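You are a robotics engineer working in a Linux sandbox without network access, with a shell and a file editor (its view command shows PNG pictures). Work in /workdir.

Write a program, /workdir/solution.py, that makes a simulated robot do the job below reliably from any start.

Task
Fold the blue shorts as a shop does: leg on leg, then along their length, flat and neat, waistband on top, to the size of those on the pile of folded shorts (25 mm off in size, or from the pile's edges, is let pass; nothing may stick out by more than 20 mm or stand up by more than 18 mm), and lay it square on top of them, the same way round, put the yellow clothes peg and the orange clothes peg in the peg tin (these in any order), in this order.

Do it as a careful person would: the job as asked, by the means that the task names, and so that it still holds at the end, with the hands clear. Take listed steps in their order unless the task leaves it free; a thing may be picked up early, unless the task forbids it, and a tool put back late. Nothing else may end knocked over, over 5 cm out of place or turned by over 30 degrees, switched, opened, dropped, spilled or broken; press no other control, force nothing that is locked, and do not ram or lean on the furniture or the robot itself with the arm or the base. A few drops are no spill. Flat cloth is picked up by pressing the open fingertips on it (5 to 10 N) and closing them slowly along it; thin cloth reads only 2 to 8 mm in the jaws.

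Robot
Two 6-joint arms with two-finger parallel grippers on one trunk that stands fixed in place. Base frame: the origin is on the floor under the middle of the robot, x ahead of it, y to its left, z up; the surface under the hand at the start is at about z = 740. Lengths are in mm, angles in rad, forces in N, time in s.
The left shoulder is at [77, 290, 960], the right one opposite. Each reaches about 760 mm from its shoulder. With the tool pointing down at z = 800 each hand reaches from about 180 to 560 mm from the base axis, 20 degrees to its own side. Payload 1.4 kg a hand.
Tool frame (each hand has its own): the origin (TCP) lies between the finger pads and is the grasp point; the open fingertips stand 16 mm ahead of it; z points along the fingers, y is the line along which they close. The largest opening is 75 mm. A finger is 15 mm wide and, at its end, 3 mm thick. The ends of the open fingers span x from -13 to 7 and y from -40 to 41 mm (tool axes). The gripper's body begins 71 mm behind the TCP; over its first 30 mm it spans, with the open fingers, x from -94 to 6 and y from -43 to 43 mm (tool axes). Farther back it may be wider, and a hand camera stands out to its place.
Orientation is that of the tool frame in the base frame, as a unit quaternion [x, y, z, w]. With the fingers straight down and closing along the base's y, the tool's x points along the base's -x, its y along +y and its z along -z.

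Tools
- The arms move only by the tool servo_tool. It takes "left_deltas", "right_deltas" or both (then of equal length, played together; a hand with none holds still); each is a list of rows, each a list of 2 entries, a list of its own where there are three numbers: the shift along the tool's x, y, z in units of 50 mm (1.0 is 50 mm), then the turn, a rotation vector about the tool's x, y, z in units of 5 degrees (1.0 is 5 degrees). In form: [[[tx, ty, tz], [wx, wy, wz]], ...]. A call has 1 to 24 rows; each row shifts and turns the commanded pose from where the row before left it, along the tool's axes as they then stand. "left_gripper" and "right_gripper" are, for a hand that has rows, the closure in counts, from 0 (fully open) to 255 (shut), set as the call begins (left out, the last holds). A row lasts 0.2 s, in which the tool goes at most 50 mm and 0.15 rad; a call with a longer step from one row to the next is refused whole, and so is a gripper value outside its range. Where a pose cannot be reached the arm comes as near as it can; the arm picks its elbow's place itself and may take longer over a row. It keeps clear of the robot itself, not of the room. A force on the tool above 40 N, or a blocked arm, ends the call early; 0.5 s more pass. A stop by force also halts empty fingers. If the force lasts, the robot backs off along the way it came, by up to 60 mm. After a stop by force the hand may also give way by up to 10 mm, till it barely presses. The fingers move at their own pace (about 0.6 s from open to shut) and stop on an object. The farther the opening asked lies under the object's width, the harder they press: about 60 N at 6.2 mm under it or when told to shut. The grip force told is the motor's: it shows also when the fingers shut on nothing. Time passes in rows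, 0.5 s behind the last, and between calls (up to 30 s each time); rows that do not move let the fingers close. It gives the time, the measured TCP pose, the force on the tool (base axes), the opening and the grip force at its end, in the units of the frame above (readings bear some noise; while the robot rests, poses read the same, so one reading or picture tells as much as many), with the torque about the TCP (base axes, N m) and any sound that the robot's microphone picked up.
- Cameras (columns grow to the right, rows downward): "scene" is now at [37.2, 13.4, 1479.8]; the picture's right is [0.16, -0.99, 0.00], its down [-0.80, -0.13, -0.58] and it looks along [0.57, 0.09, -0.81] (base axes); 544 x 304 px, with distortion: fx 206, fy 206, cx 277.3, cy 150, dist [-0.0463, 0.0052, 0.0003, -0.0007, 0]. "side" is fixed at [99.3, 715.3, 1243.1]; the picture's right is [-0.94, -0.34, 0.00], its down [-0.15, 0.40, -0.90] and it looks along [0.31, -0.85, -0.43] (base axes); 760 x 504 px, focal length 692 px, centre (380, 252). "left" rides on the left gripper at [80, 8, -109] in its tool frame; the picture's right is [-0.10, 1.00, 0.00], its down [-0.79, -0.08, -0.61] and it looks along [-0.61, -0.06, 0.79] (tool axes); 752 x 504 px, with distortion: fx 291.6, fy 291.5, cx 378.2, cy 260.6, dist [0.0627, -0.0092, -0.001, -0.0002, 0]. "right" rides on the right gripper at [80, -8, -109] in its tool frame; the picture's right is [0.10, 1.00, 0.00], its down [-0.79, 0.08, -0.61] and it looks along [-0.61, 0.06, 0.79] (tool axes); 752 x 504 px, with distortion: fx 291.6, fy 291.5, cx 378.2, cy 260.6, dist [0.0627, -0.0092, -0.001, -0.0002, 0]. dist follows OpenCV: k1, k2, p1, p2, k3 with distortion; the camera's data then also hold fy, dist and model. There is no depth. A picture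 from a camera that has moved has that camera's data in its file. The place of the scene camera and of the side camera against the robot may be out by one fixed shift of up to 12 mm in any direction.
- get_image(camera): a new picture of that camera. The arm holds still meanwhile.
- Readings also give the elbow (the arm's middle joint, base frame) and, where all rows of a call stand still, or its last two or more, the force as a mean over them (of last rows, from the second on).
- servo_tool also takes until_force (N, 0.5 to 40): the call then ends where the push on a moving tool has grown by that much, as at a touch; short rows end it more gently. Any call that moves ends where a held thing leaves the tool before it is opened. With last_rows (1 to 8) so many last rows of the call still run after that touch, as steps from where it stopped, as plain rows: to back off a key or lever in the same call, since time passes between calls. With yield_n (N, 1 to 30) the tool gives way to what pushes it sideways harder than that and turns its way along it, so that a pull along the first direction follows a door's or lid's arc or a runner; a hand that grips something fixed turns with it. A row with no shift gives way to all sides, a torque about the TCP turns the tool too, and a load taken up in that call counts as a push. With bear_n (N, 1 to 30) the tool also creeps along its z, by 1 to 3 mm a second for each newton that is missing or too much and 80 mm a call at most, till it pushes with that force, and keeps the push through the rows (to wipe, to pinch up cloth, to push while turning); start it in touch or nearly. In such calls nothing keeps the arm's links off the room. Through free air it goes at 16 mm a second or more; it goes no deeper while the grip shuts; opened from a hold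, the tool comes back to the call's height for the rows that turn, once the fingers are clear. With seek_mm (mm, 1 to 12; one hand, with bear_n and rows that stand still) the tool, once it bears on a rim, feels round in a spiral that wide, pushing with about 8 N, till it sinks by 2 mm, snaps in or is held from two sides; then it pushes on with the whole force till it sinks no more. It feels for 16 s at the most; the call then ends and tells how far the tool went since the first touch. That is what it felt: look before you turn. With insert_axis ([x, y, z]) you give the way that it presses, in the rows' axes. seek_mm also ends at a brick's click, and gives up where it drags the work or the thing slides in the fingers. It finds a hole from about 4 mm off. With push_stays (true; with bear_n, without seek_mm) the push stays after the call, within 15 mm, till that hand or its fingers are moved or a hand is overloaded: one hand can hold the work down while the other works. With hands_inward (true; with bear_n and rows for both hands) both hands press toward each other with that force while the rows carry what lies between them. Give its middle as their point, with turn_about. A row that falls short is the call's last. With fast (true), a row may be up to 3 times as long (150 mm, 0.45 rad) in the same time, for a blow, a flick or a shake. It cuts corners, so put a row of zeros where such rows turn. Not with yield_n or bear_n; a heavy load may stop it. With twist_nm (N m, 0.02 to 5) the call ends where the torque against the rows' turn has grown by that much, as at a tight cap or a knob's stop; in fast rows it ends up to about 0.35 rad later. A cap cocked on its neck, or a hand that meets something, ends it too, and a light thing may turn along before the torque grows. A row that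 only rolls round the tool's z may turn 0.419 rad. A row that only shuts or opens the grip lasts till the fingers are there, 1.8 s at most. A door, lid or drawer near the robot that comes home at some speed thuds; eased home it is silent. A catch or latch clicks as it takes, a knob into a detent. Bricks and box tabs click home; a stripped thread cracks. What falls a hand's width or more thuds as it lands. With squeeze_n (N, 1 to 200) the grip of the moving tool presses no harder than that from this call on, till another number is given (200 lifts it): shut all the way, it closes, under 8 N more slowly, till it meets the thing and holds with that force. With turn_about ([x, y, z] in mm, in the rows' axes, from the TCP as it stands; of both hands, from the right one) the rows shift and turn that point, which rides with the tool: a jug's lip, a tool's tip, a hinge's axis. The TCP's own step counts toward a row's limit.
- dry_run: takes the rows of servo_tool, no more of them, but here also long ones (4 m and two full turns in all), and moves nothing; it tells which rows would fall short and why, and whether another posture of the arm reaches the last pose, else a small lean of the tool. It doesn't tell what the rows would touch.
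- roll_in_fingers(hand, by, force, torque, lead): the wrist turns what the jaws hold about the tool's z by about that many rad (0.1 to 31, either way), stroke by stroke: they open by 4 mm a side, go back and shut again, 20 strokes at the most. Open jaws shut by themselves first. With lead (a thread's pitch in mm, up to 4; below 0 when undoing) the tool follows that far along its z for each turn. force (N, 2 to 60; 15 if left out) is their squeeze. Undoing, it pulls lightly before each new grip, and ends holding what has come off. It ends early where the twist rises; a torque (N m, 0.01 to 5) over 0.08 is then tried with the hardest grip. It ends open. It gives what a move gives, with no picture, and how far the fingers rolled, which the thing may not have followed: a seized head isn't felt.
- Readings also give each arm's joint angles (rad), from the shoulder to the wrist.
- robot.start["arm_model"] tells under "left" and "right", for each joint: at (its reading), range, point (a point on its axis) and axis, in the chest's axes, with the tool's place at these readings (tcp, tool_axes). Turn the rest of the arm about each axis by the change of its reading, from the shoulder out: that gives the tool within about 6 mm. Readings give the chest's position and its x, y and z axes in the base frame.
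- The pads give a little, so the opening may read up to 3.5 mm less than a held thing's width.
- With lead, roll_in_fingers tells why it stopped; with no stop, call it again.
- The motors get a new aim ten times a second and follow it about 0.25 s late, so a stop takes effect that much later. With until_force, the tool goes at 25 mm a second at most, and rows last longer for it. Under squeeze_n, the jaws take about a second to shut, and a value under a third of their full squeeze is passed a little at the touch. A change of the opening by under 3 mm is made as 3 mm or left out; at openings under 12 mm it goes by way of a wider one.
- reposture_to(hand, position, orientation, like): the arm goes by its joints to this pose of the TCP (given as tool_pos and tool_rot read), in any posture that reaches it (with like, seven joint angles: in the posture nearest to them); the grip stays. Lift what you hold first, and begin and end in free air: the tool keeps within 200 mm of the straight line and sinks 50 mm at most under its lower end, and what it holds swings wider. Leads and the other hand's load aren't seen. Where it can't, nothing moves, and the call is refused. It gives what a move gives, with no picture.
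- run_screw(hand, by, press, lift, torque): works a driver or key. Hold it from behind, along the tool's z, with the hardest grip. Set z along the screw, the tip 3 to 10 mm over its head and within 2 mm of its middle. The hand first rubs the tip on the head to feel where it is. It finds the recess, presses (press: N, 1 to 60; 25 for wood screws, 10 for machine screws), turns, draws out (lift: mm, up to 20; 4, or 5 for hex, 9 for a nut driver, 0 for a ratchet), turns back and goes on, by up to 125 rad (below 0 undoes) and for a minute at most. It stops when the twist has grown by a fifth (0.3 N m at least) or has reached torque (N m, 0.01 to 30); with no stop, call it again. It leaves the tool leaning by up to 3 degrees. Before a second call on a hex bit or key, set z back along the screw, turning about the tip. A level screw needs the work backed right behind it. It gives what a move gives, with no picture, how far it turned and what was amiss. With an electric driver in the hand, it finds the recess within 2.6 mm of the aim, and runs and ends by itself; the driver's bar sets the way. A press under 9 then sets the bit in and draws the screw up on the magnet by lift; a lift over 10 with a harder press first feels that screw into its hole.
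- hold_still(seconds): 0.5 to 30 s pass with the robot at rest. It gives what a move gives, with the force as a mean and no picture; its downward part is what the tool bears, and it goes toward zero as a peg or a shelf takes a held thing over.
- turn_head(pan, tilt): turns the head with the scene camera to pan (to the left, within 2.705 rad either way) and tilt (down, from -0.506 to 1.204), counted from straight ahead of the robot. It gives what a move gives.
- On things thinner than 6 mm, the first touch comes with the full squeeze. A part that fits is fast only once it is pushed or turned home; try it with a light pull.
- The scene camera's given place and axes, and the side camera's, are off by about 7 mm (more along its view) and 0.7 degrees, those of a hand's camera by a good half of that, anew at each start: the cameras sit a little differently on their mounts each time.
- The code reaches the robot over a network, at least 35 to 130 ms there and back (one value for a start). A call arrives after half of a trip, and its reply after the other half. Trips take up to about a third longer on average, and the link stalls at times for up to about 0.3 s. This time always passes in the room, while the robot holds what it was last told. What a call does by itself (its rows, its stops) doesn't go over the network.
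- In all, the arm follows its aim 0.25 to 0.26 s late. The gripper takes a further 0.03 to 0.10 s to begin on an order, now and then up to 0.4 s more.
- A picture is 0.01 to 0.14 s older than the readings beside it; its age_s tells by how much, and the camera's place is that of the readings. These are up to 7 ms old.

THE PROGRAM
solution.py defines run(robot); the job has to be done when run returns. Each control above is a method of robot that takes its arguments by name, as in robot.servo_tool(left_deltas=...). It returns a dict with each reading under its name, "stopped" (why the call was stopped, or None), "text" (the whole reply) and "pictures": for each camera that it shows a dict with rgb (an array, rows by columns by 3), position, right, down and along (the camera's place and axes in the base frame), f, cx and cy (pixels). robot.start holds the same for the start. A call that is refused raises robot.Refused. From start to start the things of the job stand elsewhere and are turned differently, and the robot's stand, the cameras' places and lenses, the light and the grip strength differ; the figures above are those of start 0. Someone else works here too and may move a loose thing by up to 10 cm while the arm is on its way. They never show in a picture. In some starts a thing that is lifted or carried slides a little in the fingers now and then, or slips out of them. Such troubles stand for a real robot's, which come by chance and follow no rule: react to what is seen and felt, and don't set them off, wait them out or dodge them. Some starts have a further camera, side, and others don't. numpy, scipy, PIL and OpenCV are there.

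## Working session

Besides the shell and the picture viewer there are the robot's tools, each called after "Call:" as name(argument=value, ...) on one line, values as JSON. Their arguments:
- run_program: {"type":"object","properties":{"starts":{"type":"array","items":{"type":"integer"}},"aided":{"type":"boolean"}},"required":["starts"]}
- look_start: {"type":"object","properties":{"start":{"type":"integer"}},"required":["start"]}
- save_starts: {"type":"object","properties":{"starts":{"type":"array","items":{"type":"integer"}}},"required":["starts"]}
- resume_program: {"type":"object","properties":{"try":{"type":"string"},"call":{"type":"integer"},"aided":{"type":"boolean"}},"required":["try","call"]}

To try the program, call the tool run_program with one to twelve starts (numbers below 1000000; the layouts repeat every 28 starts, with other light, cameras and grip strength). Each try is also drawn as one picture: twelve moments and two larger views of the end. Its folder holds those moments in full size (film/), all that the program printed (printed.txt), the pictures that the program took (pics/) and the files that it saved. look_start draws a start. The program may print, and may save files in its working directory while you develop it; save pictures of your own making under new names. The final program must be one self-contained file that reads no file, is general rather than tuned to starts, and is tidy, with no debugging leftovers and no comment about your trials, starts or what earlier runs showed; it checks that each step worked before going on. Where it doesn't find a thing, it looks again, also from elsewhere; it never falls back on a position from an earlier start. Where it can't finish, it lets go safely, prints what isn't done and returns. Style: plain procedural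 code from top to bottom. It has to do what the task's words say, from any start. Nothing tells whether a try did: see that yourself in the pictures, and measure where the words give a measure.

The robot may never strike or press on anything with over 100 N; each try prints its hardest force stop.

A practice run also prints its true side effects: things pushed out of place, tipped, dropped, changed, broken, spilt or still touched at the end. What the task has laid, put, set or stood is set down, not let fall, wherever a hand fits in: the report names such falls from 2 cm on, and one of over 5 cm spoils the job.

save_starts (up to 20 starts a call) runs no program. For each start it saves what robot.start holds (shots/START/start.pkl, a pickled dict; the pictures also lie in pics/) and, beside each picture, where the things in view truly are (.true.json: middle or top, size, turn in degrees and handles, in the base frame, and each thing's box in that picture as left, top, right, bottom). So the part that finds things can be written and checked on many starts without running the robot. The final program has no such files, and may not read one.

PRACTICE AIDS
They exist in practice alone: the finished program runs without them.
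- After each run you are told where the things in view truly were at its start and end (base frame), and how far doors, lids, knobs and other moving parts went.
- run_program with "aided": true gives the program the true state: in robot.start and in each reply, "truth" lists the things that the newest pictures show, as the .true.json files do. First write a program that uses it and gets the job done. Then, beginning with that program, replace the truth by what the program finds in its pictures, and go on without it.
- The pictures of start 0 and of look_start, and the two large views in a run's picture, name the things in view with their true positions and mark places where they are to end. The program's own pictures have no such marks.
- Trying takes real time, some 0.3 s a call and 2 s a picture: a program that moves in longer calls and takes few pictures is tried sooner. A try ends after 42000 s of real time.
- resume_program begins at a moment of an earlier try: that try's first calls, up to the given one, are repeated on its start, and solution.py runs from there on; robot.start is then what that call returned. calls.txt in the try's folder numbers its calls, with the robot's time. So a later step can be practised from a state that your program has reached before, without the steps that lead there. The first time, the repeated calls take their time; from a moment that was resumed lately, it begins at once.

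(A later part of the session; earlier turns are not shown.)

```bash
cd /workdir; sed -n 330,620p dev/sol.py
```

```text
    return (q[:3], q[3] / 500, edge) if (gaps(q) < 15).mean() > 0.6 and abs(q[3] - 500) < 40 else None


def find_flat_shorts(picture):
    return find_cloth(picture, 'blue', CLOTH_Z, FLAT_SHORTS, free_scale=True)


def find_halved_shorts(picture):
    return find_cloth(picture, 'blue', HALVED_Z, LEG_ON_LEG)


def find_pile(picture):
    return find_cloth(picture, 'red', PILE_EDGE_Z, PILE)


def find_peg(picture, colour, area=TABLE_AREA, step=2.0):
    """Frame of the bright, slim patch of the colour that is most like a peg, or None."""
    rgb, xy = top_view(picture, TABLE_Z + 9, area, step)
    mask = cv2.morphologyEx(coloured(rgb, colour), cv2.MORPH_CLOSE, np.ones((int(8 / step) | 1,) * 2))
    best, least = None, 2.5
    for patch in patches(mask)[:12]:
        points = xy[tuple(patch.T)].astype(np.float32)
        hull = cv2.convexHull(points)
        if cv2.contourArea(hull) < 500:
            continue
        moments = cv2.moments(hull)
        heading = np.degrees(np.arctan2(2 * moments['mu11'], moments['mu20'] - moments['mu02'])) / 2
        local = within(np.array([0, 0, heading]), points)
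        length, width = np.ptp(local, axis=0)
        middle = (local.min(0) + local.max(0)) / 2
        frame = np.array([*point((0, 0, heading), *middle, 0)[:2], heading])
        u, v = np.moveaxis(abs(within(frame, xy)), -1, 0)
        inside = (u < length / 2) & (v < width / 2)
        ring = (u < length / 2 + 14) & (v < width / 2 + 14) & ~inside
        bright = np.nanpercentile(rgb[inside][:, 0], 85)
        cost = (abs(length - 78) / 20 + max(width - 30, 0) / 6 + max(170 - bright, 0) / 25
                + 2 * (1 - coloured(rgb[ring], 'table').mean()))
        if cost < least:
            best, least = frame, cost
    return best


def find_tin(picture, area=TABLE_AREA, step=2.0):
    """Middle of the tin, from its silhouette on the plane of its rim, or None."""
    rgb, xy = top_view(picture, RIM_Z, area, step)
    evidence = coloured(rgb, 'tin').astype(np.float32) - coloured(rgb, 'table')
    eye = picture['position']
    shrink = (eye[2] - RIM_Z) / (eye[2] - TABLE_Z)
    angles = np.linspace(0, 2 * np.pi, 48)
    rim = TIN_RADIUS * np.stack([np.cos(angles), np.sin(angles)], -1)
    place, half = xy.mean((0, 1)), int(85 / step)
    for _ in range(3):
        foot = (0.94 * rim + place - eye[:2]) * shrink + eye[:2] - place
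        body = np.zeros((2 * half + 1,) * 2, np.uint8)
        cv2.fillConvexPoly(body, cv2.convexHull(np.int32(np.round(np.vstack([rim, foot])[:, ::-1] / step + half))), 1)
        ring = cv2.dilate(body, cv2.getStructuringElement(cv2.MORPH_ELLIPSE, (int(28 / step) | 1,) * 2)) - body
        scores = [cv2.filter2D(evidence, -1, k / np.float32(k.sum()), borderType=cv2.BORDER_CONSTANT)
                  for k in (body, ring)]
        score = np.minimum(scores[0], 0.5 + scores[0] / 2) - 0.6 * scores[1]
        best = np.unravel_index(score.argmax(), score.shape)
        place = xy[best]
    return place if scores[0][best] > 0.35 and scores[1][best] < -0.15 else None


def search(find, name):
    """Look for a thing with the scene camera, from other head poses if need be."""
    for view in (HEAD_VIEWS[0],) + HEAD_VIEWS:
        if view != state['head']:
            state['robot'].turn_head(pan=view[0], tilt=view[1])
            state['head'] = view
        found = find(look('scene'))
        if found is not None:
            return found
        stand_aside()
    raise Failed('cannot find ' + name)


# ---------------------------------------------------------------- calibrating

def align_hand_camera(hand):
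    """With blue cloth behind the open fingers, put the camera where it sees their tips in place."""
    picture = look(hand)
    tip, rot = read(hand)
    misses = []
    for side in (-1, 1):
        expected = pixel(picture, tip + rot @ [4.3, side * (opening(hand) / 2 + 2), 2])
        column, row = np.round(expected).astype(int) - 25
        rows, columns = np.nonzero(coloured(picture['rgb'][row:row + 60, column:column + 51], 'blue') == 0)
        if len(rows) and rows.min() > 0:
            misses.append([column + columns[rows < rows.min() + 3].mean(), row + rows.min()] - expected)
    if len(misses) == 2 and np.linalg.norm(misses[0] - misses[1]) < 10:
        depth = (tip - picture['position']) @ picture['axes'][2]
        state['camera error'][hand][:2] -= np.mean(misses, 0) * depth / picture['f']


def locate_hand(hand, colour, z, outline, frame):
    """Learn how the hand truly stands in this posture from its view of a cloth's known outline."""
    picture = look(hand)
    tip, rot = read(hand)
    edge, real = cloth_edge(picture, colour, z, around(tip, 400), 1.5)
    rays = np.column_stack([edge, np.full(len(edge), z)])[real] - picture['position']
    weights = 250 * abs(rays[:, 2]) / (rays ** 2).sum(1)
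    rays, weights = rays[weights > 0.15], weights[weights > 0.15]
    if len(rays) < 50:
        return False

    def gaps(q):
        skew = rot @ Rotation.from_rotvec(q[3:], degrees=True).as_matrix() @ rot.T
        eye, turned = tip + q[:3] + skew @ (picture['position'] - tip), rays @ skew.T
        return off_outline(within(frame, eye + turned * (z - eye[2]) / turned[:, 2:]), outline) * weights

    def misfit(q, tolerance):
        robust = tolerance * np.sqrt(np.log1p((gaps(q) / tolerance) ** 2))
        return np.concatenate([robust * np.sqrt(30 / len(rays)), q / [12, 12, 8, 2, 2, 2]])

    q = np.zeros(6)
    for tolerance in (20, 6, 2):
        q = least_squares(misfit, q, args=(tolerance,), x_scale=[4, 4, 4, 1, 1, 1], max_nfev=40).x
    if (gaps(q) < 4).mean() < 0.6 or np.linalg.norm(q[:3]) > 55 or np.linalg.norm(q[3:]) > 10:
        return False
    state['hand error'][hand] = q[:3], Rotation.from_rotvec(q[3:], degrees=True).as_matrix()
    return True


def locate_from(poses, colour, z, outline, frame, width):
    """Take the hands to these poses and locate them there, else from higher up and farther back."""
    go(poses, 100, grip=width)
    lost = list(poses)
    for _ in range(3):
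        set_fingers(lost, width)
        lost = [hand for hand in lost if not locate_hand(hand, colour, z, outline, frame)]
        if not lost:
            return True
        shift(lost, np.array([-25, 0, 30]), 45)
    return False


# ---------------------------------------------------------------- leg on leg

def hem_in_view(frame):
    rgb, _ = top_view(look('scene'), TABLE_Z, (-16, -6, -280, 280), 2.0, frame)
    return coloured(rgb, 'table').mean() > 0.5


def slide_shorts_out(frame):
    """Press on the shorts with both hands and slide them away from the robot's platform."""
    slide = np.array([max(243 - frame[0], 30), 0, 0])
    spots = {LEFT: point(frame, 400, 165, CLOTH_Z), RIGHT: point(frame, 400, -165, CLOTH_Z)}
    poses = {hand: (spot, leaning(hand, spot + slide, 0)) for hand, spot in spots.items()}
    go({hand: (p + [-40, 0, 150], r) for hand, (p, r) in poses.items()}, 100)
    press(poses, 75, 18)
    shift(HANDS, slide, 15)
    shift(HANDS, np.array([-20, 0, 110]), 45)
    stand_aside()


def survey_flat_shorts():
    """Their frame, once they lie clear of the platform. Their size tells the scene camera's height."""
    scale = search(find_flat_shorts, 'the flat blue shorts')[1]
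    height = state['robot'].start['pictures']['scene']['position'][2] - CLOTH_Z
    state['camera error']['scene'][2] += height * (1 / scale - 1)
    for slides_left in (2, 1, 0):
        frame = search(find_flat_shorts, 'the flat blue shorts')[0]
        if hem_in_view(frame) or not slides_left:
            return frame
        slide_shorts_out(frame)


def pinch_hem(frame, rot):
    """Gather the left leg's hem near its corner. One finger starts off the edge, so that both plies come along."""
    for u, least in ((18, 2.9), (18, 2.9), (24, 2.9), (14, 0.7), (28, 0.7)):
        press({LEFT: (point(frame, u, 280, CLOTH_Z), rot)}, 54, 19)
        pinch([LEFT])
        if opening(LEFT) > least:
            return
        set_fingers([LEFT], 54)
        shift([LEFT], np.array([0, 0, 55]), 45)
    raise Failed('cannot pinch the hem')


def across_rotation(frame, u, z, roll, stretch):
    """The least tilt, and its rotation, in which the left hand reaches the far leg's outer edge."""
    for tilt in (0, 10, 15, 20, 25, 30, 35):
        rot = downward(frame[2] - 90, tilt)
        if reachable(LEFT, as_read(LEFT, (point(frame, u, -296, z), rot @ turn('x', roll))), stretch):
            break
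    return tilt, rot


def smooth_hem(frame):
    """The pinched corner stays standing. Spread the fingers behind it: the lower holds, the other strokes."""
    rot = across_rotation(frame, 100, 790, 7, 498)[1]
    for u in (100, 68):
        press({LEFT: (point(frame, u, -290, HALVED_Z), rot @ turn('x', 7))}, 18, 18)
        start = fingertips(LEFT)
        for width, back in ((37, 17), (56, 25), (75, 34)):
            shift([LEFT], (start + turn('z', frame[2]) @ [-back, 4, 0] - fingertips(LEFT)) * [1, 1, 0], grip=width)
        go({LEFT: (as_true(LEFT, state['aim'][LEFT])[0], rot @ turn('x', -4))})
        shift([LEFT], np.array([0, 0, 65]))


def locate_at_hem(frame, tilt):
    """The left hand's errors where it will let go and where it will pinch, or None."""
    go({LEFT: (point(frame, 70, 170, 820), downward(frame[2]))}, 100, grip=40)
    set_fingers([LEFT], 40)
    align_hand_camera(LEFT)
    errors = []
    for v, rot in ((-295, downward(frame[2] - 90, tilt)), (285, downward(frame[2] + 90, tilt))):
        go({LEFT: (point(frame, 50, 0, 850), downward(frame[2]))}, 100)
        if not locate_from({LEFT: (point(frame, 35, v, 805), rot)}, 'blue', CLOTH_Z, FLAT_SHORTS, frame, 40):
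            go({LEFT: (point(frame, 50, 0, 950), downward(frame[2]))}, 100)
            return None
        errors.append(state['hand error'][LEFT])
    return errors


def fold_leg_on_leg():
    for _ in range(3):
        frame = survey_flat_shorts()
        heading, tilt = frame[2], across_rotation(frame, 85, 790, 0, 492)[0]
        errors = locate_at_hem(frame, tilt)
        if errors:
            break
        stand_aside()
    else:
        raise Failed('the hand camera does not see the hem where it should be')
    state['camera error']['scene'][:2] -= (errors[0][0] + errors[1][0])[:2] / 2

    # A low arc that bulges forward keeps the leg taut, so that it lands without pleats.
    pinch_hem(frame, downward(heading + 90, tilt))
    end = point(frame, 50, -within(frame, fingertips(LEFT))[1] - 2, CLOTH_Z + 38)
    state['hand error'][LEFT] = errors[0]
    start = as_true(LEFT, state['aim'][LEFT])[0]
    arc = []
    for s in np.linspace(0, 1, 25)[1:]:
        tip = start + (end - start) * s + turn('z', heading) @ [80 * np.sin(np.pi * s) ** 0.8, 0, 0]
        tip[2] = CLOTH_Z + np.interp(s, [0, 0.04, 0.1, 0.17, 0.25, 0.42, 0.93, 1], [0, 36, 59, 69, 69, 56, 54, 44])
        arc.append((tip, downward(heading + 90 - 180 * min(1, 2 * s) ** 0.8, tilt * abs(2 * s - 1))))
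    follow({LEFT: arc}, 149)
    settle(LEFT, end, 2)
    shift([LEFT], np.array([0, 0, CLOTH_Z + 12 - fingertips(LEFT)[2]]), 12)
    set_fingers([LEFT], 30)
    shift([LEFT], np.array([0, 0, 65]))
    smooth_hem(frame)
    go({LEFT: (np.array([330, 200, 950.0]), downward(-40, 10))}, 100)
    stand_aside()


# ---------------------------------------------------------------- along the length, onto the pile

def holding(frame, u, z, pitch, right_tilt):
    """Both hands' poses on a line across the frame, the fingers pitched forward by pitch.

    The right hand is tilted only as far as its reach needs, to keep its camera over the cloth.
    The left turns with the pitch to point along its arm, which lets it reach farthest.
    """
    forward = turn('y', -pitch)
    rots = {LEFT: turn('z', -np.interp(pitch, [60, 90], [0, 12])) @ forward @ downward(-90, 33),
            RIGHT: forward @ downward(85, right_tilt)}
    return {hand: (point(frame, u, state['grips'][hand], z), turn('z', frame[2]) @ rots[hand]) for hand in HANDS}


def sagged(waypoints):
    return {hand: [(w[hand][0] + state['sag'][hand], w[hand][1]) for w in waypoints] for hand in HANDS}


def carry(waypoints, step):
    return follow(sagged(waypoints), step)


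def over_pile(pile, u, z, pitch, right_tilt=-8, stretch=506):
    """Holding poses within reach: the left hand may pitch more and the right less, else u is cut short."""
    def reaches(hand, pose):
        return reachable(hand, as_read(hand, (pose[0] + state['sag'][hand], pose[1])), stretch)

    for u in np.arange(u, u - 300, -4):
        lefts = [holding(pile, u, z, p, right_tilt)[LEFT] for p in np.arange(pitch, 91, 5)]
        left = next((pose for pose in lefts if reaches(LEFT, pose)), None)
        if left:
            rights = [holding(pile, u, z, p, right_tilt)[RIGHT] for p in np.arange(pitch, 25, -5)]
            return {LEFT: left, RIGHT: next((pose for pose in rights if reaches(RIGHT, pose)), rights[0])}
    raise Failed('the pile is out of reach')


def allow_for_sag(poses, axes):
    """Add what the hands miss the poses by to their later aims, sideways alike for both."""
    misses = np.array([poses[hand][0] - fingertips(hand) for hand in HANDS])
    misses[:, 1] = misses[:, 1].mean()
    for hand, miss in zip(HANDS, misses):
        state['sag'][hand] = np.clip(state['sag'][hand] + miss * axes, -40, 40)
```

```bash
cd /workdir; sed -n 620,900p dev/sol.py; cat dev/devtail.py
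```

```text
def pinch_across(frame, tilt, hands):
    """Gather both legs in each of the hands. The opening tells one leg from two; with one, try farther in."""
    for attempts_left in (3, 2, 1, 0):
        spots = holding(frame, FOLD_U, HALVED_Z - 2, 0, tilt)
        press({hand: spots[hand] for hand in hands}, 75, 22)
        for hand in hands:
            missing = 9 - state['reading'][hand + '_wrist_force'][2]
            if missing > 1:
                shift([hand], np.array([0, 0, -min(3 * missing, 14)]))
        pinch(hands)
        hands = [hand for hand in hands if opening(hand) < 5.5]
        if not hands or not attempts_left:
            break
        set_fingers(hands, 75)
        for hand in hands:
            state['grips'][hand] += {LEFT: -10, RIGHT: 14}[hand]
    if min(map(opening, HANDS)) < 1:
        raise Failed('cannot pinch the shorts across')


def lift_halved_shorts(pile):
    """Lift them by their cross fold, so that waist and hem hang down side by side."""
    frame, _, edge = search(find_halved_shorts, 'the shorts lying leg on leg')
    outline = cv2.approxPolyDP(edge.astype(np.float32), 2, True)[:, 0]
    local = within(frame, edge)
    fold = np.median(local[(abs(local[:, 0] - 225) < 25) & (local[:, 1] > -100), 1])
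    frame = np.array([*point(frame, 0, fold, 0)[:2], frame[2]])
    state['grips'] = {LEFT: -25, RIGHT: -242}
    state['sag'] = {hand: np.zeros(3) for hand in HANDS}

    # Locate the empty hands over the pile, in the posture in which they will lay the shorts down.
    if not locate_from(over_pile(pile, 20, 890, 50, 0), 'red', PILE_EDGE_Z, PILE, pile, 75):
        print('The hand cameras did not both match the pile.')
    errors_at_pile = dict(state['hand error'])

    tilt = next((t for t in (15, 20, 25, 30)
                 if reachable(RIGHT, as_read(RIGHT, holding(frame, FOLD_U, 835, 0, t)[RIGHT]))), 35)
    if not locate_from(holding(frame, FOLD_U, 835, 0, tilt), 'blue', HALVED_Z, outline, np.zeros(3), 75):
        print('The hand cameras did not both match the shorts.')
    weak = HANDS
    for attempts_left in (2, 1, 0):
        pinch_across(frame, tilt, weak)
        # Pinching draws the hands together. Aiming them a little too far apart keeps the fold taut.
        middle = within(frame, (fingertips(LEFT) + fingertips(RIGHT)) / 2)[1]
        half = (state['grips'][LEFT] - state['grips'][RIGHT]) / 2 + 3
        state['grips'] = {LEFT: middle + half, RIGHT: middle - half}
        carry([holding(frame, FOLD_U, 800, 0, tilt), holding(frame, FOLD_U, 880, 12, tilt - 2)], 40)
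        weak = [hand for hand in HANDS if opening(hand) < 4.3]
        if not weak or not attempts_left:
            break
        carry([holding(frame, FOLD_U, 760, 0, tilt)], 30)
        set_fingers(weak, 75)
    carry([holding(frame, FOLD_U, 950, 25, tilt - 5), holding(frame - [0, 110, 0], FOLD_U, 1090, 45, tilt - 15)], 40)
    state['hand error'].update(errors_at_pile)


def lay_out(pile):
    """Swing the hanging ends out over the pile's far edge, then draw the fold back to its near edge."""
    reach = within(pile, over_pile(pile, 220, 962, 85)[LEFT][0])[0]
    far, swing = (reach, LOW_SWING) if reach > 215 else (min(reach, 150), LONG_SWING)

    def swung(u, height, stretch=506):
        return over_pile(pile, far + u, PILE_Z + height, np.interp(height, [70, 200, 300], [70, 85, 90]), -8, stretch)

    ready = swung(*swing[0])
    carry([ready] * 4, 40)
    allow_for_sag(ready, [0, 1, 1])
    carry([ready] * 5, 40)
    for stretch in range(506, 470, -6):
        path = [swung(u, height, stretch) for u, height in swing[1:]]
        if 'every row is in reach' in state['robot'].dry_run(**deltas(row_poses(sagged(path), 149)))['text']:
            break
    carry(path, 149)
    near = over_pile(pile, 28, PILE_Z + 30, 50)
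    carry([over_pile(pile, min(far - 50, 85), PILE_Z + 60, 55), near], 20)
    allow_for_sag(near, [1, 1, 1])


def blue_over_pile(pile):
    """Where the scene camera sees blue at the packet's height, and that grid's u and v."""
    rgb, uv = top_view(look('scene'), PILE_Z + 16, (-80, 420, -420, 120), 2.0, pile)
    return cv2.morphologyEx(coloured(rgb, 'blue'), cv2.MORPH_OPEN, np.ones((3, 3))) > 0, uv[:, 0, 0], uv[0, :, 1]


def measure_waistband(blue, u, v):
    """The u of its edge (median and least; the hidden lower ply adds 10 mm) and the v of its left end."""
    band = (u > 220) & (u < 245)
    left = np.median(np.where(blue, v, -420).max(1)[band])
    edge = np.where(blue, u[:, None] + 10, -80).max(0)[abs(v - np.clip(left, -60, 60) + 95) < 70]
    return np.median(edge), edge.min(), left


def fold_onto_pile():
    pile = search(find_pile, 'the pile of folded shorts')[0]
    lift_halved_shorts(pile)
    seen = find_pile(look('scene'))
    if seen is not None and np.linalg.norm(seen[0][:2] - pile[:2]) > 15:
        pile = seen[0]
    for attempts_left in (2, 1, 0):
        if min(map(opening, HANDS)) < 1:
            raise Failed('the shorts slipped out of the fingers')
        lay_out(pile)
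        waist, shortest, left = measure_waistband(*blue_over_pile(pile))
        print(f'Laid out: waistband at {waist:.0f} (least {shortest:.0f}), left edge at {left:.0f}.')
        if (waist > 255 and shortest > 240 and abs(left) < 35) or not attempts_left:
            break
        state['sag'] = {hand: sag * [0, 1, 0] for hand, sag in state['sag'].items()}
        carry([over_pile(pile, 40, 900, 70), over_pile(pile, 40, 1080, 85)], 35)

    # Drawing one hand back farther than the other turns the waistband's left end onto the pile's edge.
    twist = np.clip(0.4 * (left + 2), -12, 12)
    down = {hand: over_pile(pile, u, PILE_Z + 11, 48, 5)[hand] for hand, u in ((LEFT, 14 + twist), (RIGHT, 14 - twist))}
    carry([down], 12)
    for _ in range(2):
        allow_for_sag(down, [1, 1, 0.3])
        carry([down], 12)
    set_fingers(HANDS, 22)
    shift(HANDS, turn('z', pile[2]) @ [-45, 0, 55], 15)
    shift(HANDS, np.array([-30, 0, 90]), 45)
    stand_aside()
    waist, shortest, left = measure_waistband(*blue_over_pile(pile))
    print(f'On the pile: waistband at {waist:.0f} (least {shortest:.0f}), left edge at {left:.0f}.')
    return abs(waist - PILE[2][0]) < 25 and waist - shortest < 25 and abs(left) < 25


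# ---------------------------------------------------------------- the pegs

def peg_pose(peg, z):
    """Fingers across the peg, leaning back near the platform and forward near the pile."""
    heading = (peg[2] + 90) % 180 - 90
    if peg[0] < 235:
        heading = np.clip(heading, -35, 35)
    options = [(point((*peg[:2], h), -15, 0, z), downward(h, tilt))
               for tilt in (12 if peg[0] > 320 else -6, 25) for h in (heading, heading - np.copysign(180, heading))]
    return next(((tip, rot) for tip, rot in options if reachable(RIGHT, (np.array([*tip[:2], 800]), rot))), options[0])


def holds_peg():
    return 10 < opening(RIGHT) < 30 and state['reading']['right_gripper_force'] > 5


def peg_view(peg, z):
    """As for the grip, but far enough ahead for the hand camera to see past the platform."""
    tip, rot = peg_pose(peg, z)
    return np.maximum(tip, [255, -np.inf, 0]), rot


def peg_ahead(picture, colour):
    """From the fingertips to the middle of the peg between them, judged by the end that the camera sees."""
    tip, rot = read(RIGHT)
    heading = np.degrees(np.arctan2(-rot[1, 0], -rot[0, 0]))
    rgb, uv = top_view(picture, tip[2] + 15, (-80, 20, -20, 20), 1.0, (*tip[:2], heading))
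    along = uv[coloured(rgb, colour) > 0][:, 0]
    ahead = np.clip(np.percentile(along, 1) + PEG_LENGTH / 2, -35, 30) if len(along) > 100 else 4
    return ahead, turn('z', heading)[:, 0]


def pick_up_peg(colour, peg):
    """Gives the height of the fingertips at the grip, or None if the peg is not in the hand."""
    go({RIGHT: peg_view(peg, 880)}, 100, grip=45)
    for _ in range(4):
        go({RIGHT: peg_view(peg, 820)}, 100)
        seen = find_peg(look(RIGHT), colour, around(peg, 170), 1.0)
        if seen is None:
            return None
        peg, moved = seen, np.linalg.norm(seen[:2] - peg[:2])
        if moved < 35:
            break
    go({RIGHT: peg_view(peg, 780)})
    seen = find_peg(look(RIGHT), colour, around(peg, 100), 1.0)
    if seen is None or np.linalg.norm(seen[:2] - peg[:2]) > 20:
        return None
    goal = peg_pose(seen, 772)[0]
    for attempts_left in (2, 1, 0):
        settle(RIGHT, goal, 3)
        shift([RIGHT], np.array([0, 0, -36]), 8)
        ahead, direction = peg_ahead(look(RIGHT), colour)
        if ahead > -10 or not attempts_left:
            break
        goal += ahead * direction
        shift([RIGHT], np.array([0, 0, 36]))
    set_fingers([RIGHT], 0, squeeze_n=25)
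    z = fingertips(RIGHT)[2]
    return z if holds_peg() and shift([RIGHT], np.array([0, 0, 42])) and holds_peg() else None


def lies_in_tin(picture, colour, tin):
    rgb, xy = top_view(picture, TABLE_Z + 14, around(tin, 50), 1.0)
    return coloured(rgb, colour)[np.linalg.norm(xy - tin, axis=-1) < 42].sum() > 250


def set_peg_down(z):
    """Lower the fingertips slowly to z and let go. They shut again on the way up, to catch on nothing."""
    shift([RIGHT], np.array([0, 0, z - fingertips(RIGHT)[2]]), 3)
    set_fingers([RIGHT], 33)
    shift([RIGHT], np.array([0, 0, 35]), 8)
    shift([RIGHT], np.array([0, 0, 55]), 15, grip=12)


def set_peg_in_tin(colour, tin, z, side):
    """Carry the peg low, lift it over the rim and let go just above the tin's floor."""
    rot = downward(0, 8 if tin[0] > 320 else -6)
    here = fingertips(RIGHT)
    way = np.array([*(tin - here[:2]), 0])
    rise = here + way * max(0, 1 - 125 / np.linalg.norm(way))
    held = state['aim'][RIGHT][1]
    if not follow({RIGHT: [(rise, held), (np.array([*rise[:2], z + 80]), held), (np.array([*tin, z + 80]), rot)]}, 45):
        return False
    for _ in range(4):
        picture = look(RIGHT)
        seen = find_tin(picture, around(tin, 170), 1.0)
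        if seen is None or not holds_peg():
            return False
        if np.linalg.norm(seen - tin) < 25:
            break
        tin = seen
        go({RIGHT: (np.array([*tin, z + 80]), rot)})
    come_down_to(RIGHT, np.array([seen[0] - peg_ahead(picture, colour)[0] - 8, seen[1] + side, z + 66]))
    set_peg_down(z + 15)
    return not holds_peg() and lies_in_tin(look(RIGHT), colour, seen)


def put_peg_away(colour, side):
    for _ in range(5):
        tin = search(find_tin, 'the peg tin')
        if lies_in_tin(look('scene'), colour, tin):
            return True
        peg = search(lambda picture: find_peg(picture, colour), f'the {colour} peg')
        z = pick_up_peg(colour, peg)
        above = state['aim'][RIGHT]
        done = z is not None and set_peg_in_tin(colour, tin, z, side)
        if holds_peg():
            go({RIGHT: (above[0] + [0, 0, 40], above[1])})
            set_peg_down((z or TABLE_Z) + 5)
        shift([RIGHT], np.array([0, 0, max(890 - fingertips(RIGHT)[2], 0)]), 45)
        stand_aside([RIGHT])
        if done or lies_in_tin(look('scene'), colour, tin):
            return True
    return False


# ---------------------------------------------------------------- the job

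def let_go():
    """Lower whatever is still held, open the fingers and take the hands away."""
    busy = [hand for hand in HANDS if 1 < opening(hand) < 25]
    if busy:
        shift(busy, np.array([0, 0, min(0, 755 - min(fingertips(hand)[2] for hand in busy))]), until_force=18)
    set_fingers(HANDS, 35)
    shift(HANDS, np.array([0, 0, 90]))
    stand_aside()


def fold_shorts():
    fold_leg_on_leg()
    return fold_onto_pile()


def run(robot):
    state.update({'robot': robot, 'reading': robot.start, 'head': None,
                  'camera error': {camera: np.zeros(3) for camera in ('scene', *HANDS)},
                  'hand error': {hand: (np.zeros(3), np.eye(3)) for hand in HANDS}})
    state['aim'] = {hand: read(hand) for hand in HANDS}
    stand_aside()
    steps = (('the blue shorts folded square on the pile', fold_shorts),
             ('the yellow peg in the tin', lambda: put_peg_away('yellow', -10)),
             ('the orange peg in the tin', lambda: put_peg_away('orange', 14)))
    for name, step in steps:
        try:
            print('Done:' if step() else 'Not done:', name)
        except (Failed, robot.Refused) as reason:
            print(f'Not done: {name} ({reason})')
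            let_go()


# ---- development logging
import traceback,re
np.set_printoptions(precision=1,suppress=True,linewidth=200)
def print(*a):
    with open('log.txt','a') as f: f.write(' '.join(str(x) for x in a)+'\n')
def _st(tag,hands=HANDS):
    r=state['reading']
    print(tag,'t=%.0f'%r['time_s'],*[f"| {h[0]} {fingertips(h).round().astype(int)} d={(read(h)[0]-state['aim'][h][0]).round().astype(int)} Fz={r[h+'_wrist_force'][2]:.0f} w={opening(h)}" for h in hands])
def _truth(name='blue shorts'):
    return next((t for t in state.get('truth') or [] if t['name']==name and 'centre' in t),None)
def look(camera):
    r=state['robot'].get_image(camera=camera); state['truth']=r.get('truth')
    for t in r.get('truth') or []:
        if t['name']=='folded red shorts' and 'centre' in t: state['tpile']=np.array([*point((*t['centre'][:2],t['yaw']+90),-139,158,0)[:2],t['yaw']+90])
    return corrected(r['pictures'][camera],camera)
def _rep(tag,frame=None,full=False):
    t=_truth()
    if t is None: return
    c=np.array(t['own_corners']+[t['neck']]); f=state.get('tpile') if frame is None else frame
    if f is not None: print('   ',tag,'top',t['top_z'],np.c_[within(f,c),c[:,2]].round().astype(int).tolist())
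    if f is not None and full:
        c=np.array(t['corners']+[t['centre']]); print('        box',np.c_[within(f,c),c[:,2]].round().astype(int).tolist(),t.get('lies_open'),{k:v for k,v in t.items() if k not in ('name','centre','corners','top_z','own_corners','neck','box','lies_open')})
def _wrap(name,after):
    f=globals()[name]
    def g(*a,**k):
        r=f(*a,**k); after(r,*a); return r
    globals()[name]=g
_wrap('locate_hand',lambda r,h,*a:print('  locate',h,a[0],r,state['hand error'][h][0].round(),Rotation.from_matrix(state['hand error'][h][1]).as_rotvec(degrees=True)))
_wrap('align_hand_camera',lambda r,h:print('  mount',state['camera error'][h]))
_wrap('survey_flat_shorts',lambda r:(print('flat',r),_rep('true',np.zeros(3))))
_wrap('press',lambda r,p,*a:(_st('press',list(p)),[look(h) for h in p if PRESSPICS]))
_wrap('pinch',lambda r,h:_st('pinch',h))
_wrap('find_halved_shorts',lambda r,p:(print('halved',r and r[0],'scene err',state['camera error']['scene']),_rep('true',np.zeros(3))))
_wrap('find_pile',lambda r,p:print('pile',r and r[0],'true',state.get('tpile')))
_wrap('lift_halved_shorts',lambda r,p:(_st('hang'),print('  grips',np.array(list(state['grips'].values())))))
_wrap('allow_for_sag',lambda r,p,a:_st('sag'))
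_wrap('blue_over_pile',lambda r,p:_rep('REP',full=True))
_wrap('peg_ahead',lambda r,*a:print('  peg ahead %.0f'%r[0],'w',opening(RIGHT)))
_wrap('pick_up_peg',lambda r,c,p:_st(f'pick {c} {p} {r}',[RIGHT]))
_wrap('set_peg_in_tin',lambda r,c,t,*a:print('  set',r,t,*[np.array((_truth(n) or {}).get('centre',[0])) for n in (c+' clothes peg','peg tin')]))
_follow=follow
def follow(*a,**k):
    t0=state['reading']['time_s']; r=_follow(*a,**k); x=state['reading']['text']
    if 'out of reach' in x: print('   !!',[l[:200] for l in x.split('\n') if 'out of reach' in l],[np.round(apart(state['aim'][h],read(h)),2).tolist() for h in HANDS])
    elif max(apart(state['aim'][h],read(h))[0] for h in a[0])>55: print('   ??',[np.round(apart(state['aim'][h],read(h)),2).tolist() for h in HANDS],[l[:160] for l in x.split('\n') if not re.match(r'(time_s|left_|right_|chest|head|left joints|right joints)',l)][:3])
    return r
_wrap('set_fingers',lambda r,h,w:_st('release',h) if w==22 else None)
class _Dry:
    def __init__(s,r): s.r=r
    def __getattr__(s,n): return getattr(s.r,n)
    def dry_run(s,**k):
        r=s.r.dry_run(**k); print('   dry',r['text'][:200]); return r
    def reposture_to(s,**k):
        print('   REPOSTURE',k['hand'],np.round(apart(state['aim'][k['hand']],read(k['hand'])),2)); return s.r.reposture_to(**k)
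_run=run
def run(robot):
    try: _run(_Dry(robot)); _st('end',[])
    except Exception: print(traceback.format_exc())
PRESSPICS=False
```

```bash
cd /workdir; cp dev/sol.py solution.py; cp dev/sol.py dev/sol_034.py; cd dev; cat ev.py; echo ------; cat sk2.py; echo -----; cat top.py; echo; python3 ev.py 034; cat ../runs/034_start581/log.txt
```

```text
"""ev.py runs... : the packet's extents in the pile's true frame, from the true points"""
import sys,re,glob,ast,numpy as np
R=[]
for d in sorted(sum([glob.glob(f'/workdir/runs/{a}_start*') for a in sys.argv[1:]],[])):
    try: t=open(d+'/log.txt').read()
    except: continue
    r=re.findall(r'REP top (\S+) (\[.*\])\n +box (\[\[.*?\]\])',t)
    if not r: continue
    s=int(d.split('start')[1]); top=float(r[-1][0]); own=np.array(ast.literal_eval(r[-1][1])); P=np.vstack([own,ast.literal_eval(r[-1][2])])
    e=np.array([P[:,0].min(),P[:,0].max()-278,P[:,1].max(),P[:,1].min()+317]); z=np.array([e[1]-e[0],e[2]-e[3]])
    bad=(abs(e)>25).any() or (abs(z)>25).any() or top>808
    R.append([*e,*z,top]); print(f'{d.split("/")[-1][:3]} {s:4d} L{s%28:<2d} near %4d far %4d left %4d right %4d | len %4d wid %4d | top %d'%(*e,*z,top),'waist2-1 %4d %4d'%tuple(own[2,:2]-own[3,:2]),'hem %4d %4d | %4d %4d'%(*own[0,:2],*own[1,:2]),'n=%d'%(len(r)-1),'BAD' if bad else '')
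print('median',np.median(R,0),'mad',1.48*np.median(abs(R-np.median(R,0)),0).round())
------
import numpy as np,sk,sol as S
np.set_printoptions(precision=2,suppress=True,linewidth=200)
R=sk.rows(['025','027','028','034']); w=lambda f,p:S.within(f,p)[0]
c=np.array([r['c'] for r in R]); y=c[:,4,0]-c[:,2:4,0].mean(1); nv=c[:,4,1]
F={f'{k}{j}':np.array([r['E'][k][j] for r in R]) for k in ('leftblue','rightblue','leftred','rightred') for j in range(6)}
T=np.array([r['true'] for r in R]); TL=np.array([S.within(r['frame'],r['true']) for r in R])
F['dx']=F['leftblue0']-F['rightblue0']; F['dxred']=F['leftred0']-F['rightred0']
F['hemdv']=TL[:,1,1]-TL[:,0,1]; F['waistdv']=TL[:,2,1]-TL[:,3,1]; F['hemdu']=TL[:,1,0]-TL[:,0,0]; F['waistdu']=TL[:,2,0]-TL[:,3,0]
F['neck0']=TL[:,4,0]-TL[:,2:4,0].mean(1); F['neckv0']=TL[:,4,1]; F['head']=np.array([r['frame'][2] for r in R]); F['pilehead']=np.array([r['pile'][2] for r in R])
F['pinchd']=np.array([w(r['frame'],r['P'][0])-w(r['frame'],r['P'][1]) for r in R]); F['neard']=np.array([w(r['pile'],r['N'][0])-w(r['pile'],r['N'][1]) for r in R])
F['pilex']=np.array([r['pile'][0] for r in R]); F['piley']=np.array([r['pile'][1] for r in R])
for name,Y in (('skew',y),('neckv',nv),('waist',c[:,2:4,0].mean(1)),('neck',c[:,4,0])):
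    print(name,'mean %.1f sd %.1f'%(Y.mean(),Y.std())); ch=[]
    for _ in range(4):
        def fit(ks):
            X=np.c_[np.ones(len(Y)),np.array([F[k] for k in ks]).T]; b=np.linalg.lstsq(X,Y,rcond=None)[0]; return (Y-X@b).std(),b
        k=min((k for k in F if k not in ch),key=lambda k:fit(ch+[k])[0]); ch.append(k); print('   ',ch,'%.1f'%fit(ch)[0],fit(ch)[1])
-----
"""top.py out run which cols res starts... : top views in the true pile frame of the scene pictures; which = 'last', or 'm' (each measure while holding)"""
import sys,glob,re,numpy as np,cv2,cam,sol as S
def info(run,s):
    t=open(f'/workdir/runs/{run}_start{s}/log.txt').read()
    m=re.findall(r'^pile \[(.*?)\] true',t,re.M); pile=np.array(m[0].split(),float)
    m=re.search(r'scene err \[(.*?)\]',t); err=np.array(m.group(1).split(),float)
    return pile,err,t
def view(f,pile,err,res=1.0,z=790,area=(-80,380,-400,80)):
    p=cam.loadpic(f); p['position']=p['position']+err; p['axes']=np.array([p['right'],p['down'],p['along']]); p['rgb']=p['rgb'].astype(np.float32)
    im=np.nan_to_num(S.top_view(p,z,area,res,pile)[0])[::-1,::-1].clip(0,255).astype(np.uint8).copy()
    pts=np.array([((area[3]-v)/res,(area[1]-u)/res) for u,v in S.PILE]).round().astype(np.int32)
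    for a in pts: cv2.circle(im,tuple(map(int,a)),2,(255,255,0),-1)
    return im
def tile(out,ims,cols):
    while len(ims)%cols: ims.append(np.zeros_like(ims[0]))
    cam.save(out,np.vstack([np.hstack(ims[i:i+cols]) for i in range(0,len(ims),cols)]))
def scenes(run,s): return sorted(glob.glob(f'/workdir/runs/{run}_start{s}/pics/*_scene.png'))
if __name__=='__main__':
    out,run,which,cols,res=sys.argv[1:6]; ims=[]
    for s in sys.argv[6:]:
        pile,err,t=info(run,s); fs=scenes(run,s)
        if which=='last': fs=fs[-1:]
        else: fs=[fs[int(k)] for k in which.split(',')]
        for f in fs:
            im=view(f,pile,err,float(res)); cv2.putText(im,s+' '+f.split('/')[-1][:3],(4,16),0,0.6,(255,255,0),2); ims.append(im)
    tile(out,ims,int(cols))

034  561 L1  near   -5 far   -6 left   -3 right    1 | len   -1 wid   -4 | top 803 waist2-1  -14   -2 hem  205 -316 |  196 -295 n=1 
034  566 L6  near    2 far    3 left    8 right    0 | len    1 wid    8 | top 800 waist2-1  -13  -17 hem  193 -313 |  179 -317 n=1 
034  569 L9  near  -13 far  -10 left    8 right   -2 | len    3 wid   10 | top 804 waist2-1  -13   -2 hem  184 -319 |  171 -300 n=1 
034  570 L10 near    9 far    6 left   -8 right    7 | len   -3 wid  -15 | top 806 waist2-1  -11  -11 hem  176 -310 |  148 -286 n=1 
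034  571 L11 near  -10 far    0 left   -2 right   -8 | len   10 wid    6 | top 803 waist2-1  -10  -17 hem  183 -325 |  156 -300 n=1 
034  572 L12 near    2 far   12 left   -9 right  -18 | len   10 wid    9 | top 799 waist2-1  -17  -16 hem  173 -335 |  157 -308 n=1 
034  576 L16 near   -8 far  -12 left  -11 right  -12 | len   -4 wid    1 | top 798 waist2-1   -5   12 hem  195 -329 |  164 -292 n=1 
034  581 L21 near   29 far   41 left  -27 right    0 | len   12 wid  -27 | top 804 waist2-1   -8  -22 hem  233 -305 |  210 -317 n=3 BAD
034  586 L26 near    3 far    5 left    2 right   -9 | len    2 wid   11 | top 802 waist2-1  -13    8 hem  198 -326 |  172 -324 n=1 
034  598 L10 near  -12 far   21 left   14 right   16 | len   33 wid   -2 | top 808 waist2-1  -23  -47 hem   94 -285 |   78 -260 n=1 BAD
034  599 L11 near    6 far    9 left   -3 right  -17 | len    3 wid   14 | top 799 waist2-1   -3    8 hem  188 -334 |  140 -319 n=1 
034  614 L26 near   -6 far    8 left   -8 right   -5 | len   14 wid   -3 | top 797 waist2-1  -16  -14 hem  193 -314 |  183 -322 n=1 
median [ -1.5   5.5  -3.   -3.5   3.    3.5 802.5] mad [10.36  8.88  8.88  7.4   8.88  8.88  4.44]
flat [315.1 194.3  -0.1]
    true top 757.0 [[315, -107, 746], [315, 527, 746], [795, 408, 747], [794, 15, 750], [795, 210, 743]]
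  mount [0.8 2.3 0. ]
  locate left blue True [-0. -8.  7.] [-3.2  1.7  0.9]
  locate left blue True [ -4. -19.   8.] [-1.1  0.   0.9]
press t=17 | l [343 480 750] d=[ 9  5 25] Fz=18 w=53.8
pinch t=19 | l [354 484 750] d=[20  9 25] Fz=18 w=16.3
press t=37 | l [420 -97 757] d=[11 -1 27] Fz=8 w=17.3
press t=45 | l [ 387 -100  757] d=[ 8 -5 27] Fz=10 w=17.8
pile [ 471.1 -123.     2.5] true [ 466.6 -113.9    2. ]
halved [296.3 183.9  -0.8] scene err [ 2.2 13.3 10.9]
    true top 765.0 [[291, -116, 742], [297, -131, 758], [768, -15, 754], [772, -2, 747], [771, 176, 760]]
  locate left red False [0. 0. 0.] [0. 0. 0.]
  locate right red True [  2.   2. -14.] [-0.1  1.5  0.4]
  locate left red True [-13.  16.  16.] [-3.8 -0.4  0.4]
  locate left blue True [13.  2.  1.] [0.7 3.  1.2]
  locate right blue True [ -6.  -2. -10.] [ 0.1  2.5 -1.2]
press t=67 | l [505 153 752] d=[ 3 -2 28] Fz=11 w=74.9 | r [497 -62 741] d=[ 3  4 17] Fz=3 w=74.9
pinch t=74 | l [511 147 752] d=[ 9 -8 28] Fz=9 w=7.7 | r [505 -56 739] d=[11  9 29] Fz=7 w=8.2
hang t=78 | l [ 464   58 1072] d=[-11  -3 -33] Fz=-4 w=7.2 | r [ 505 -159 1072] d=[ -1  13 -13] Fz=1 w=7.4
  grips [ -23.1 -246.1]
pile [ 472.5 -124.1    2. ] true [ 466.6 -113.9    2. ]
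sag t=80 | l [ 561 -143 1109] d=[ -5  -1 -24] Fz=-3 w=7.0 | r [ 576 -360 1122] d=[  0   5 -11] Fz=2 w=7.4
   dry every row is in reach
sag t=86 | l [ 505 -143  809] d=[  5   4 -17] Fz=-2 w=6.7 | r [ 512 -361  802] d=[  2   9 -11] Fz=-4 w=7.2
    REP top 832.0 [[204, -316, 775], [189, -326, 767], [281, -248, 771], [289, -230, 754], [318, -62, 784]]
        box [[204, -316, 775], [319, -56, 775], [41, -16, 804], [9, -270, 830], [144, -154, 784]] 0.3 {}
Laid out: waistband at 288 (least 284), left edge at -37.
sag t=90 | l [ 562 -148 1123] d=[ -4   1 -10] Fz=-2 w=6.5 | r [ 570 -366 1120] d=[ -5   6 -13] Fz=-2 w=7.2
   dry every row is in reach
sag t=96 | l [ 510 -146  805] d=[ 9  3 -7] Fz=-2 w=6.2 | r [ 513 -361  805] d=[  3  10 -10] Fz=-4 w=7.0
    REP top 835.0 [[202, -320, 778], [186, -332, 766], [280, -255, 765], [287, -234, 745], [322, -70, 775]]
        box [[202, -320, 778], [322, -63, 767], [46, -20, 798], [11, -271, 833], [148, -158, 784]] 0.3 {}
Laid out: waistband at 284 (least 280), left edge at -40.
sag t=100 | l [ 564 -147 1124] d=[-2  2 -9] Fz=-2 w=6.0 | r [ 574 -367 1120] d=[ -2   4 -13] Fz=-2 w=7.0
   dry every row is in reach
sag t=106 | l [ 511 -146  805] d=[11  2 -6] Fz=-2 w=5.0 | r [ 514 -359  806] d=[ 4 11 -9] Fz=-4 w=6.7
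    REP top 835.0 [[231, -315, 758], [202, -323, 743], [310, -254, 757], [323, -233, 744], [348, -65, 756]]
        box [[310, -254, 757], [346, -57, 750], [73, -25, 795], [45, -274, 834], [179, -160, 781]] 0.3 {}
Laid out: waistband at 264 (least 260), left edge at -36.
sag t=108 | l [ 485 -154  803] d=[22 -2 14] Fz=-2 w=5.3 | r [ 509 -374  798] d=[5 0 5] Fz=1 w=6.7
sag t=108 | l [ 476 -151  803] d=[24 -6 20] Fz=-2 w=5.3 | r [ 508 -370  795] d=[ 4 -3  8] Fz=3 w=6.7
release t=111 | l [ 469 -150  798] d=[19 -9 21] Fz=0 w=22.1 | r [ 508 -368  792] d=[ 4 -4  8] Fz=1 w=21.8
    REP top 804.0 [[233, -305, 770], [210, -317, 746], [301, -234, 761], [309, -212, 744], [319, -45, 776]]
        box [[29, -299, 786], [233, -305, 770], [317, -37, 769], [39, -27, 784], [158, -156, 780]] 0.31 {}
On the pile: waistband at 256 (least 254), left edge at -24.
Done: the blue shorts folded square on the pile
  peg ahead -6 w 44.6
pick yellow [ 355.4 -149.8    7.7] 743.357393479703 t=128 | r [ 337 -141  762] d=[-4  0 -9] Fz=-3 w=18.2
  peg ahead -4 w 18.0
  set True [ 356. -338.] [ 355. -334.  752.] [ 353. -331.  765.]
Done: the yellow peg in the tin
  peg ahead -5 w 45.1
pick orange [ 397.  -233.5  -14.6] 743.2578987962207 t=155 | r [ 379 -221  764] d=[ -6   3 -10] Fz=-3 w=18.2
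  peg ahead -4 w 18.2
  set True [ 354. -338.] [ 354. -312.  753.] [ 353. -331.  765.]
Done: the orange peg in the tin
end t=171
```

```bash
cd /workdir; ls runs/034_start581 runs/034_start581/pics; cat dev/sk.py; cat dev/cam.py; cat runs/034_start581/calls.txt | cut -c1-110 | sed -n 1,75p
```

```text
runs/034_start581:
calls.txt
film
film.png
log.txt
pics
printed.txt
solution.py

runs/034_start581/pics:
000_left.json
000_left.png
000_right.json
000_right.png
000_scene.json
000_scene.png
000_side.json
000_side.png
003_scene.json
003_scene.png
004_scene.json
004_scene.png
005_scene.json
005_scene.png
008_left.json
008_left.png
013_left.json
013_left.png
017_left.json
017_left.png
050_scene.json
050_scene.png
051_scene.json
051_scene.png
054_left.json
054_left.png
055_right.json
055_right.png
059_left.json
059_left.png
062_left.json
062_left.png
063_right.json
063_right.png
074_scene.json
074_scene.png
081_scene.json
081_scene.png
089_scene.json
089_scene.png
097_scene.json
097_scene.png
106_scene.json
106_scene.png
107_scene.json
107_scene.png
108_scene.json
108_scene.png
109_scene.json
109_scene.png
112_right.json
112_right.png
114_right.json
114_right.png
119_right.json
119_right.png
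123_right.json
123_right.png
131_right.json
131_right.png
134_scene.json
134_scene.png
135_scene.json
135_scene.png
136_scene.json
136_scene.png
139_right.json
139_right.png
141_right.json
141_right.png
147_right.json
147_right.png
151_right.json
151_right.png
159_right.json
159_right.png
"""sk.py runs: skew of the packet against the hands' located errors"""
import sys,re,glob,ast,numpy as np
A=lambda x:np.array(x.split(),float)
def rows(runs):
    out=[]
    for d in sorted(sum([glob.glob(f'/workdir/runs/{a}_start*') for a in runs],[])):
        run,s=d.split('/')[-1].split('_start')
        try:
            t=open(d+'/log.txt').read(); m=re.search(r'^halved \[(.*?)\] scene err \[(.*?)\]\n +true top \S+ (.*)',t,re.M); t2=t[m.end():t.index('\nhang')]
            c=np.array(ast.literal_eval(re.search(r'REP top \S+ (\[.*\])',t).group(1)),float)
        except Exception: continue
        if len(re.findall('^pinch',t2,re.M))>1: continue
        E={h+k:np.concatenate([A(x) for x in re.findall(rf'locate {h} {k} \w+ \[(.*?)\] \[(.*?)\]',t2)[-1]]) for h in ('left','right') for k in ('red','blue')}
        P=[A(x) for x in re.findall(r'\| . \[(.*?)\]',re.search(r'^pinch.*',t2,re.M).group(0))]
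        P0=[A(x) for x in re.findall(r'\| . \[(.*?)\]',re.search(r'^press.*',t2,re.M).group(0))]
        N=[A(x) for x in re.findall(r'\| . \[(.*?)\]',re.findall(r'^sag.*',t,re.M)[1])]
        out.append(dict(run=run,s=int(s),c=c,E=E,P=P,P0=P0,N=N,frame=A(m.group(1)),err=A(m.group(2)),true=np.array(ast.literal_eval(m.group(3)),float),pile=A(re.search(r'^pile \[(.*?)\]',t,re.M).group(1))))
    return out
if __name__=='__main__':
    import sol as S
    for r in sorted(rows(sys.argv[1:]),key=lambda r:r['s']%28):
        c=r['c']; w=lambda f,p:S.within(f,p)[0]
        print(r['run'],r['s'],'L%-2d'%(r['s']%28),'neck-waist %3d neckv %3d waist %3d hem %3d'%(c[4,0]-c[2:4,0].mean(),c[4,1],c[2:4,0].mean(),c[0,0]),
          '| press u %3d %3d pinch %3d %3d near %2d %2d'%(*[w(r['frame'],p) for p in r['P0']+r['P']],*[w(r['pile'],p) for p in r['N']]),'| blue x %3d %3d red x %3d %3d'%tuple(r['E'][k][0] for k in ('leftblue','rightblue','leftred','rightred')))
import numpy as np, cv2, pickle, json, glob
def project(p, P):
    P=np.asarray(P,float); d=P-np.asarray(p['position'])
    x=d@np.asarray(p['right']); y=d@np.asarray(p['down']); z=d@np.asarray(p['along'])
    zz=np.where(z>1,z,np.nan)
    x=x/zz; y=y/zz
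    if 'dist' in p:
        k1,k2,p1,p2,k3=p['dist']; r2=x*x+y*y
        g=1+k1*r2+k2*r2*r2+k3*r2**3
        g=np.where(r2<3.2,g,np.nan)
        x,y=x*g+2*p1*x*y+p2*(r2+2*x*x), y*g+p1*(r2+2*y*y)+2*p2*x*y
    return np.stack([p['f']*x+p['cx'], p.get('fy',p['f'])*y+p['cy']],-1)
def ortho(p, z=742, x0=100,x1=950,y0=-600,y1=750,res=1.0):
    X,Y=np.meshgrid(np.arange(x1,x0,-res),np.arange(y1,y0,-res),indexing='ij')
    uv=project(p,np.stack([X,Y,np.full_like(X,z)],-1)).astype(np.float32)
    uv=np.nan_to_num(uv,nan=-10)
    return cv2.remap(p['rgb'],uv[...,0],uv[...,1],cv2.INTER_CUBIC)
def grid(im,x0=100,x1=950,y0=-600,y1=750,res=1.0,step=100):
    im=im.copy()
    for x in range(int(np.ceil(x0/step)*step),int(x1),step):
        r=int((x1-x)/res); cv2.line(im,(0,r),(12,r),(255,255,0),1); cv2.putText(im,str(x),(14,r+4),0,0.4,(255,255,0),1)
        for y in range(int(np.ceil(y0/step)*step),int(y1),step):
            c=int((y1-y)/res); cv2.drawMarker(im,(c,r),(255,255,0),cv2.MARKER_CROSS,5,1)
    for y in range(int(np.ceil(y0/step)*step),int(y1),step):
        c=int((y1-y)/res); cv2.putText(im,str(y),(c-12,12),0,0.4,(255,255,0),1)
    return im
def load(i): return pickle.load(open(f'/workdir/shots/{i}/start.pkl','rb'))
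def truth(i):
    T={}
    for f in glob.glob(f'/workdir/shots/{i}/pics/*.true.json'):
        for t in json.load(open(f))['things']:
            if 'centre' in t: T[t['name']]=t
    return T
def save(name,rgb): cv2.imwrite(f'/workdir/view/{name}.png',cv2.cvtColor(rgb,cv2.COLOR_RGB2BGR))
def loadpic(path):
    p=json.load(open(path[:-4]+'.json')); p['rgb']=cv2.cvtColor(cv2.imread(path),cv2.COLOR_BGR2RGB)
    for k in ('position','right','down','along'): p[k]=np.array(p[k])
    return p
1 2.0 s servo_tool
2 3.2 s turn_head
3 3.3 s get_image
4 3.6 s get_image
5 4.0 s get_image
6 5.2 s servo_tool
7 5.9 s servo_tool
8 6.0 s get_image
9 7.0 s servo_tool
10 8.8 s servo_tool
11 9.6 s servo_tool
12 9.7 s get_image
13 11.7 s servo_tool
14 13.7 s servo_tool
15 14.4 s servo_tool
16 14.5 s get_image
17 16.0 s servo_tool
18 16.9 s servo_tool
19 18.1 s servo_tool
20 18.9 s servo_tool
21 24.3 s servo_tool
22 25.1 s servo_tool
23 26.2 s servo_tool
24 27.4 s servo_tool
25 33.0 s servo_tool
26 34.4 s servo_tool
27 36.0 s servo_tool
28 36.9 s servo_tool
29 37.7 s servo_tool
30 38.8 s servo_tool
31 39.7 s servo_tool
32 40.8 s servo_tool
33 42.2 s servo_tool
34 43.6 s servo_tool
35 44.6 s servo_tool
36 45.9 s servo_tool
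37 46.8 s servo_tool
38 47.8 s servo_tool
39 48.8 s servo_tool
40 50.2 s servo_tool
41 51.5 s servo_tool
42 53.5 s servo_tool
43 53.6 s get_image
44 53.9 s get_image
45 56.6 s servo_tool
46 57.4 s servo_tool
47 57.5 s get_image
48 58.0 s get_image
49 59.1 s servo_tool
50 59.9 s servo_tool
51 60.0 s get_image
52 61.8 s servo_tool
53 62.6 s servo_tool
54 62.7 s get_image
55 63.3 s get_image
56 65.4 s servo_tool
57 66.6 s servo_tool
58 67.4 s servo_tool
59 72.5 s servo_tool
60 73.8 s servo_tool
61 75.7 s servo_tool
62 77.7 s servo_tool
63 77.7 s get_image
64 80.4 s servo_tool
65 81.9 s servo_tool
66 82.0 s dry_run
67 84.3 s servo_tool
68 86.1 s servo_tool
69 86.1 s get_image
70 88.6 s servo_tool
71 90.2 s servo_tool
72 91.8 s servo_tool
73 91.8 s dry_run
74 94.0 s servo_tool
75 95.9 s servo_tool
```

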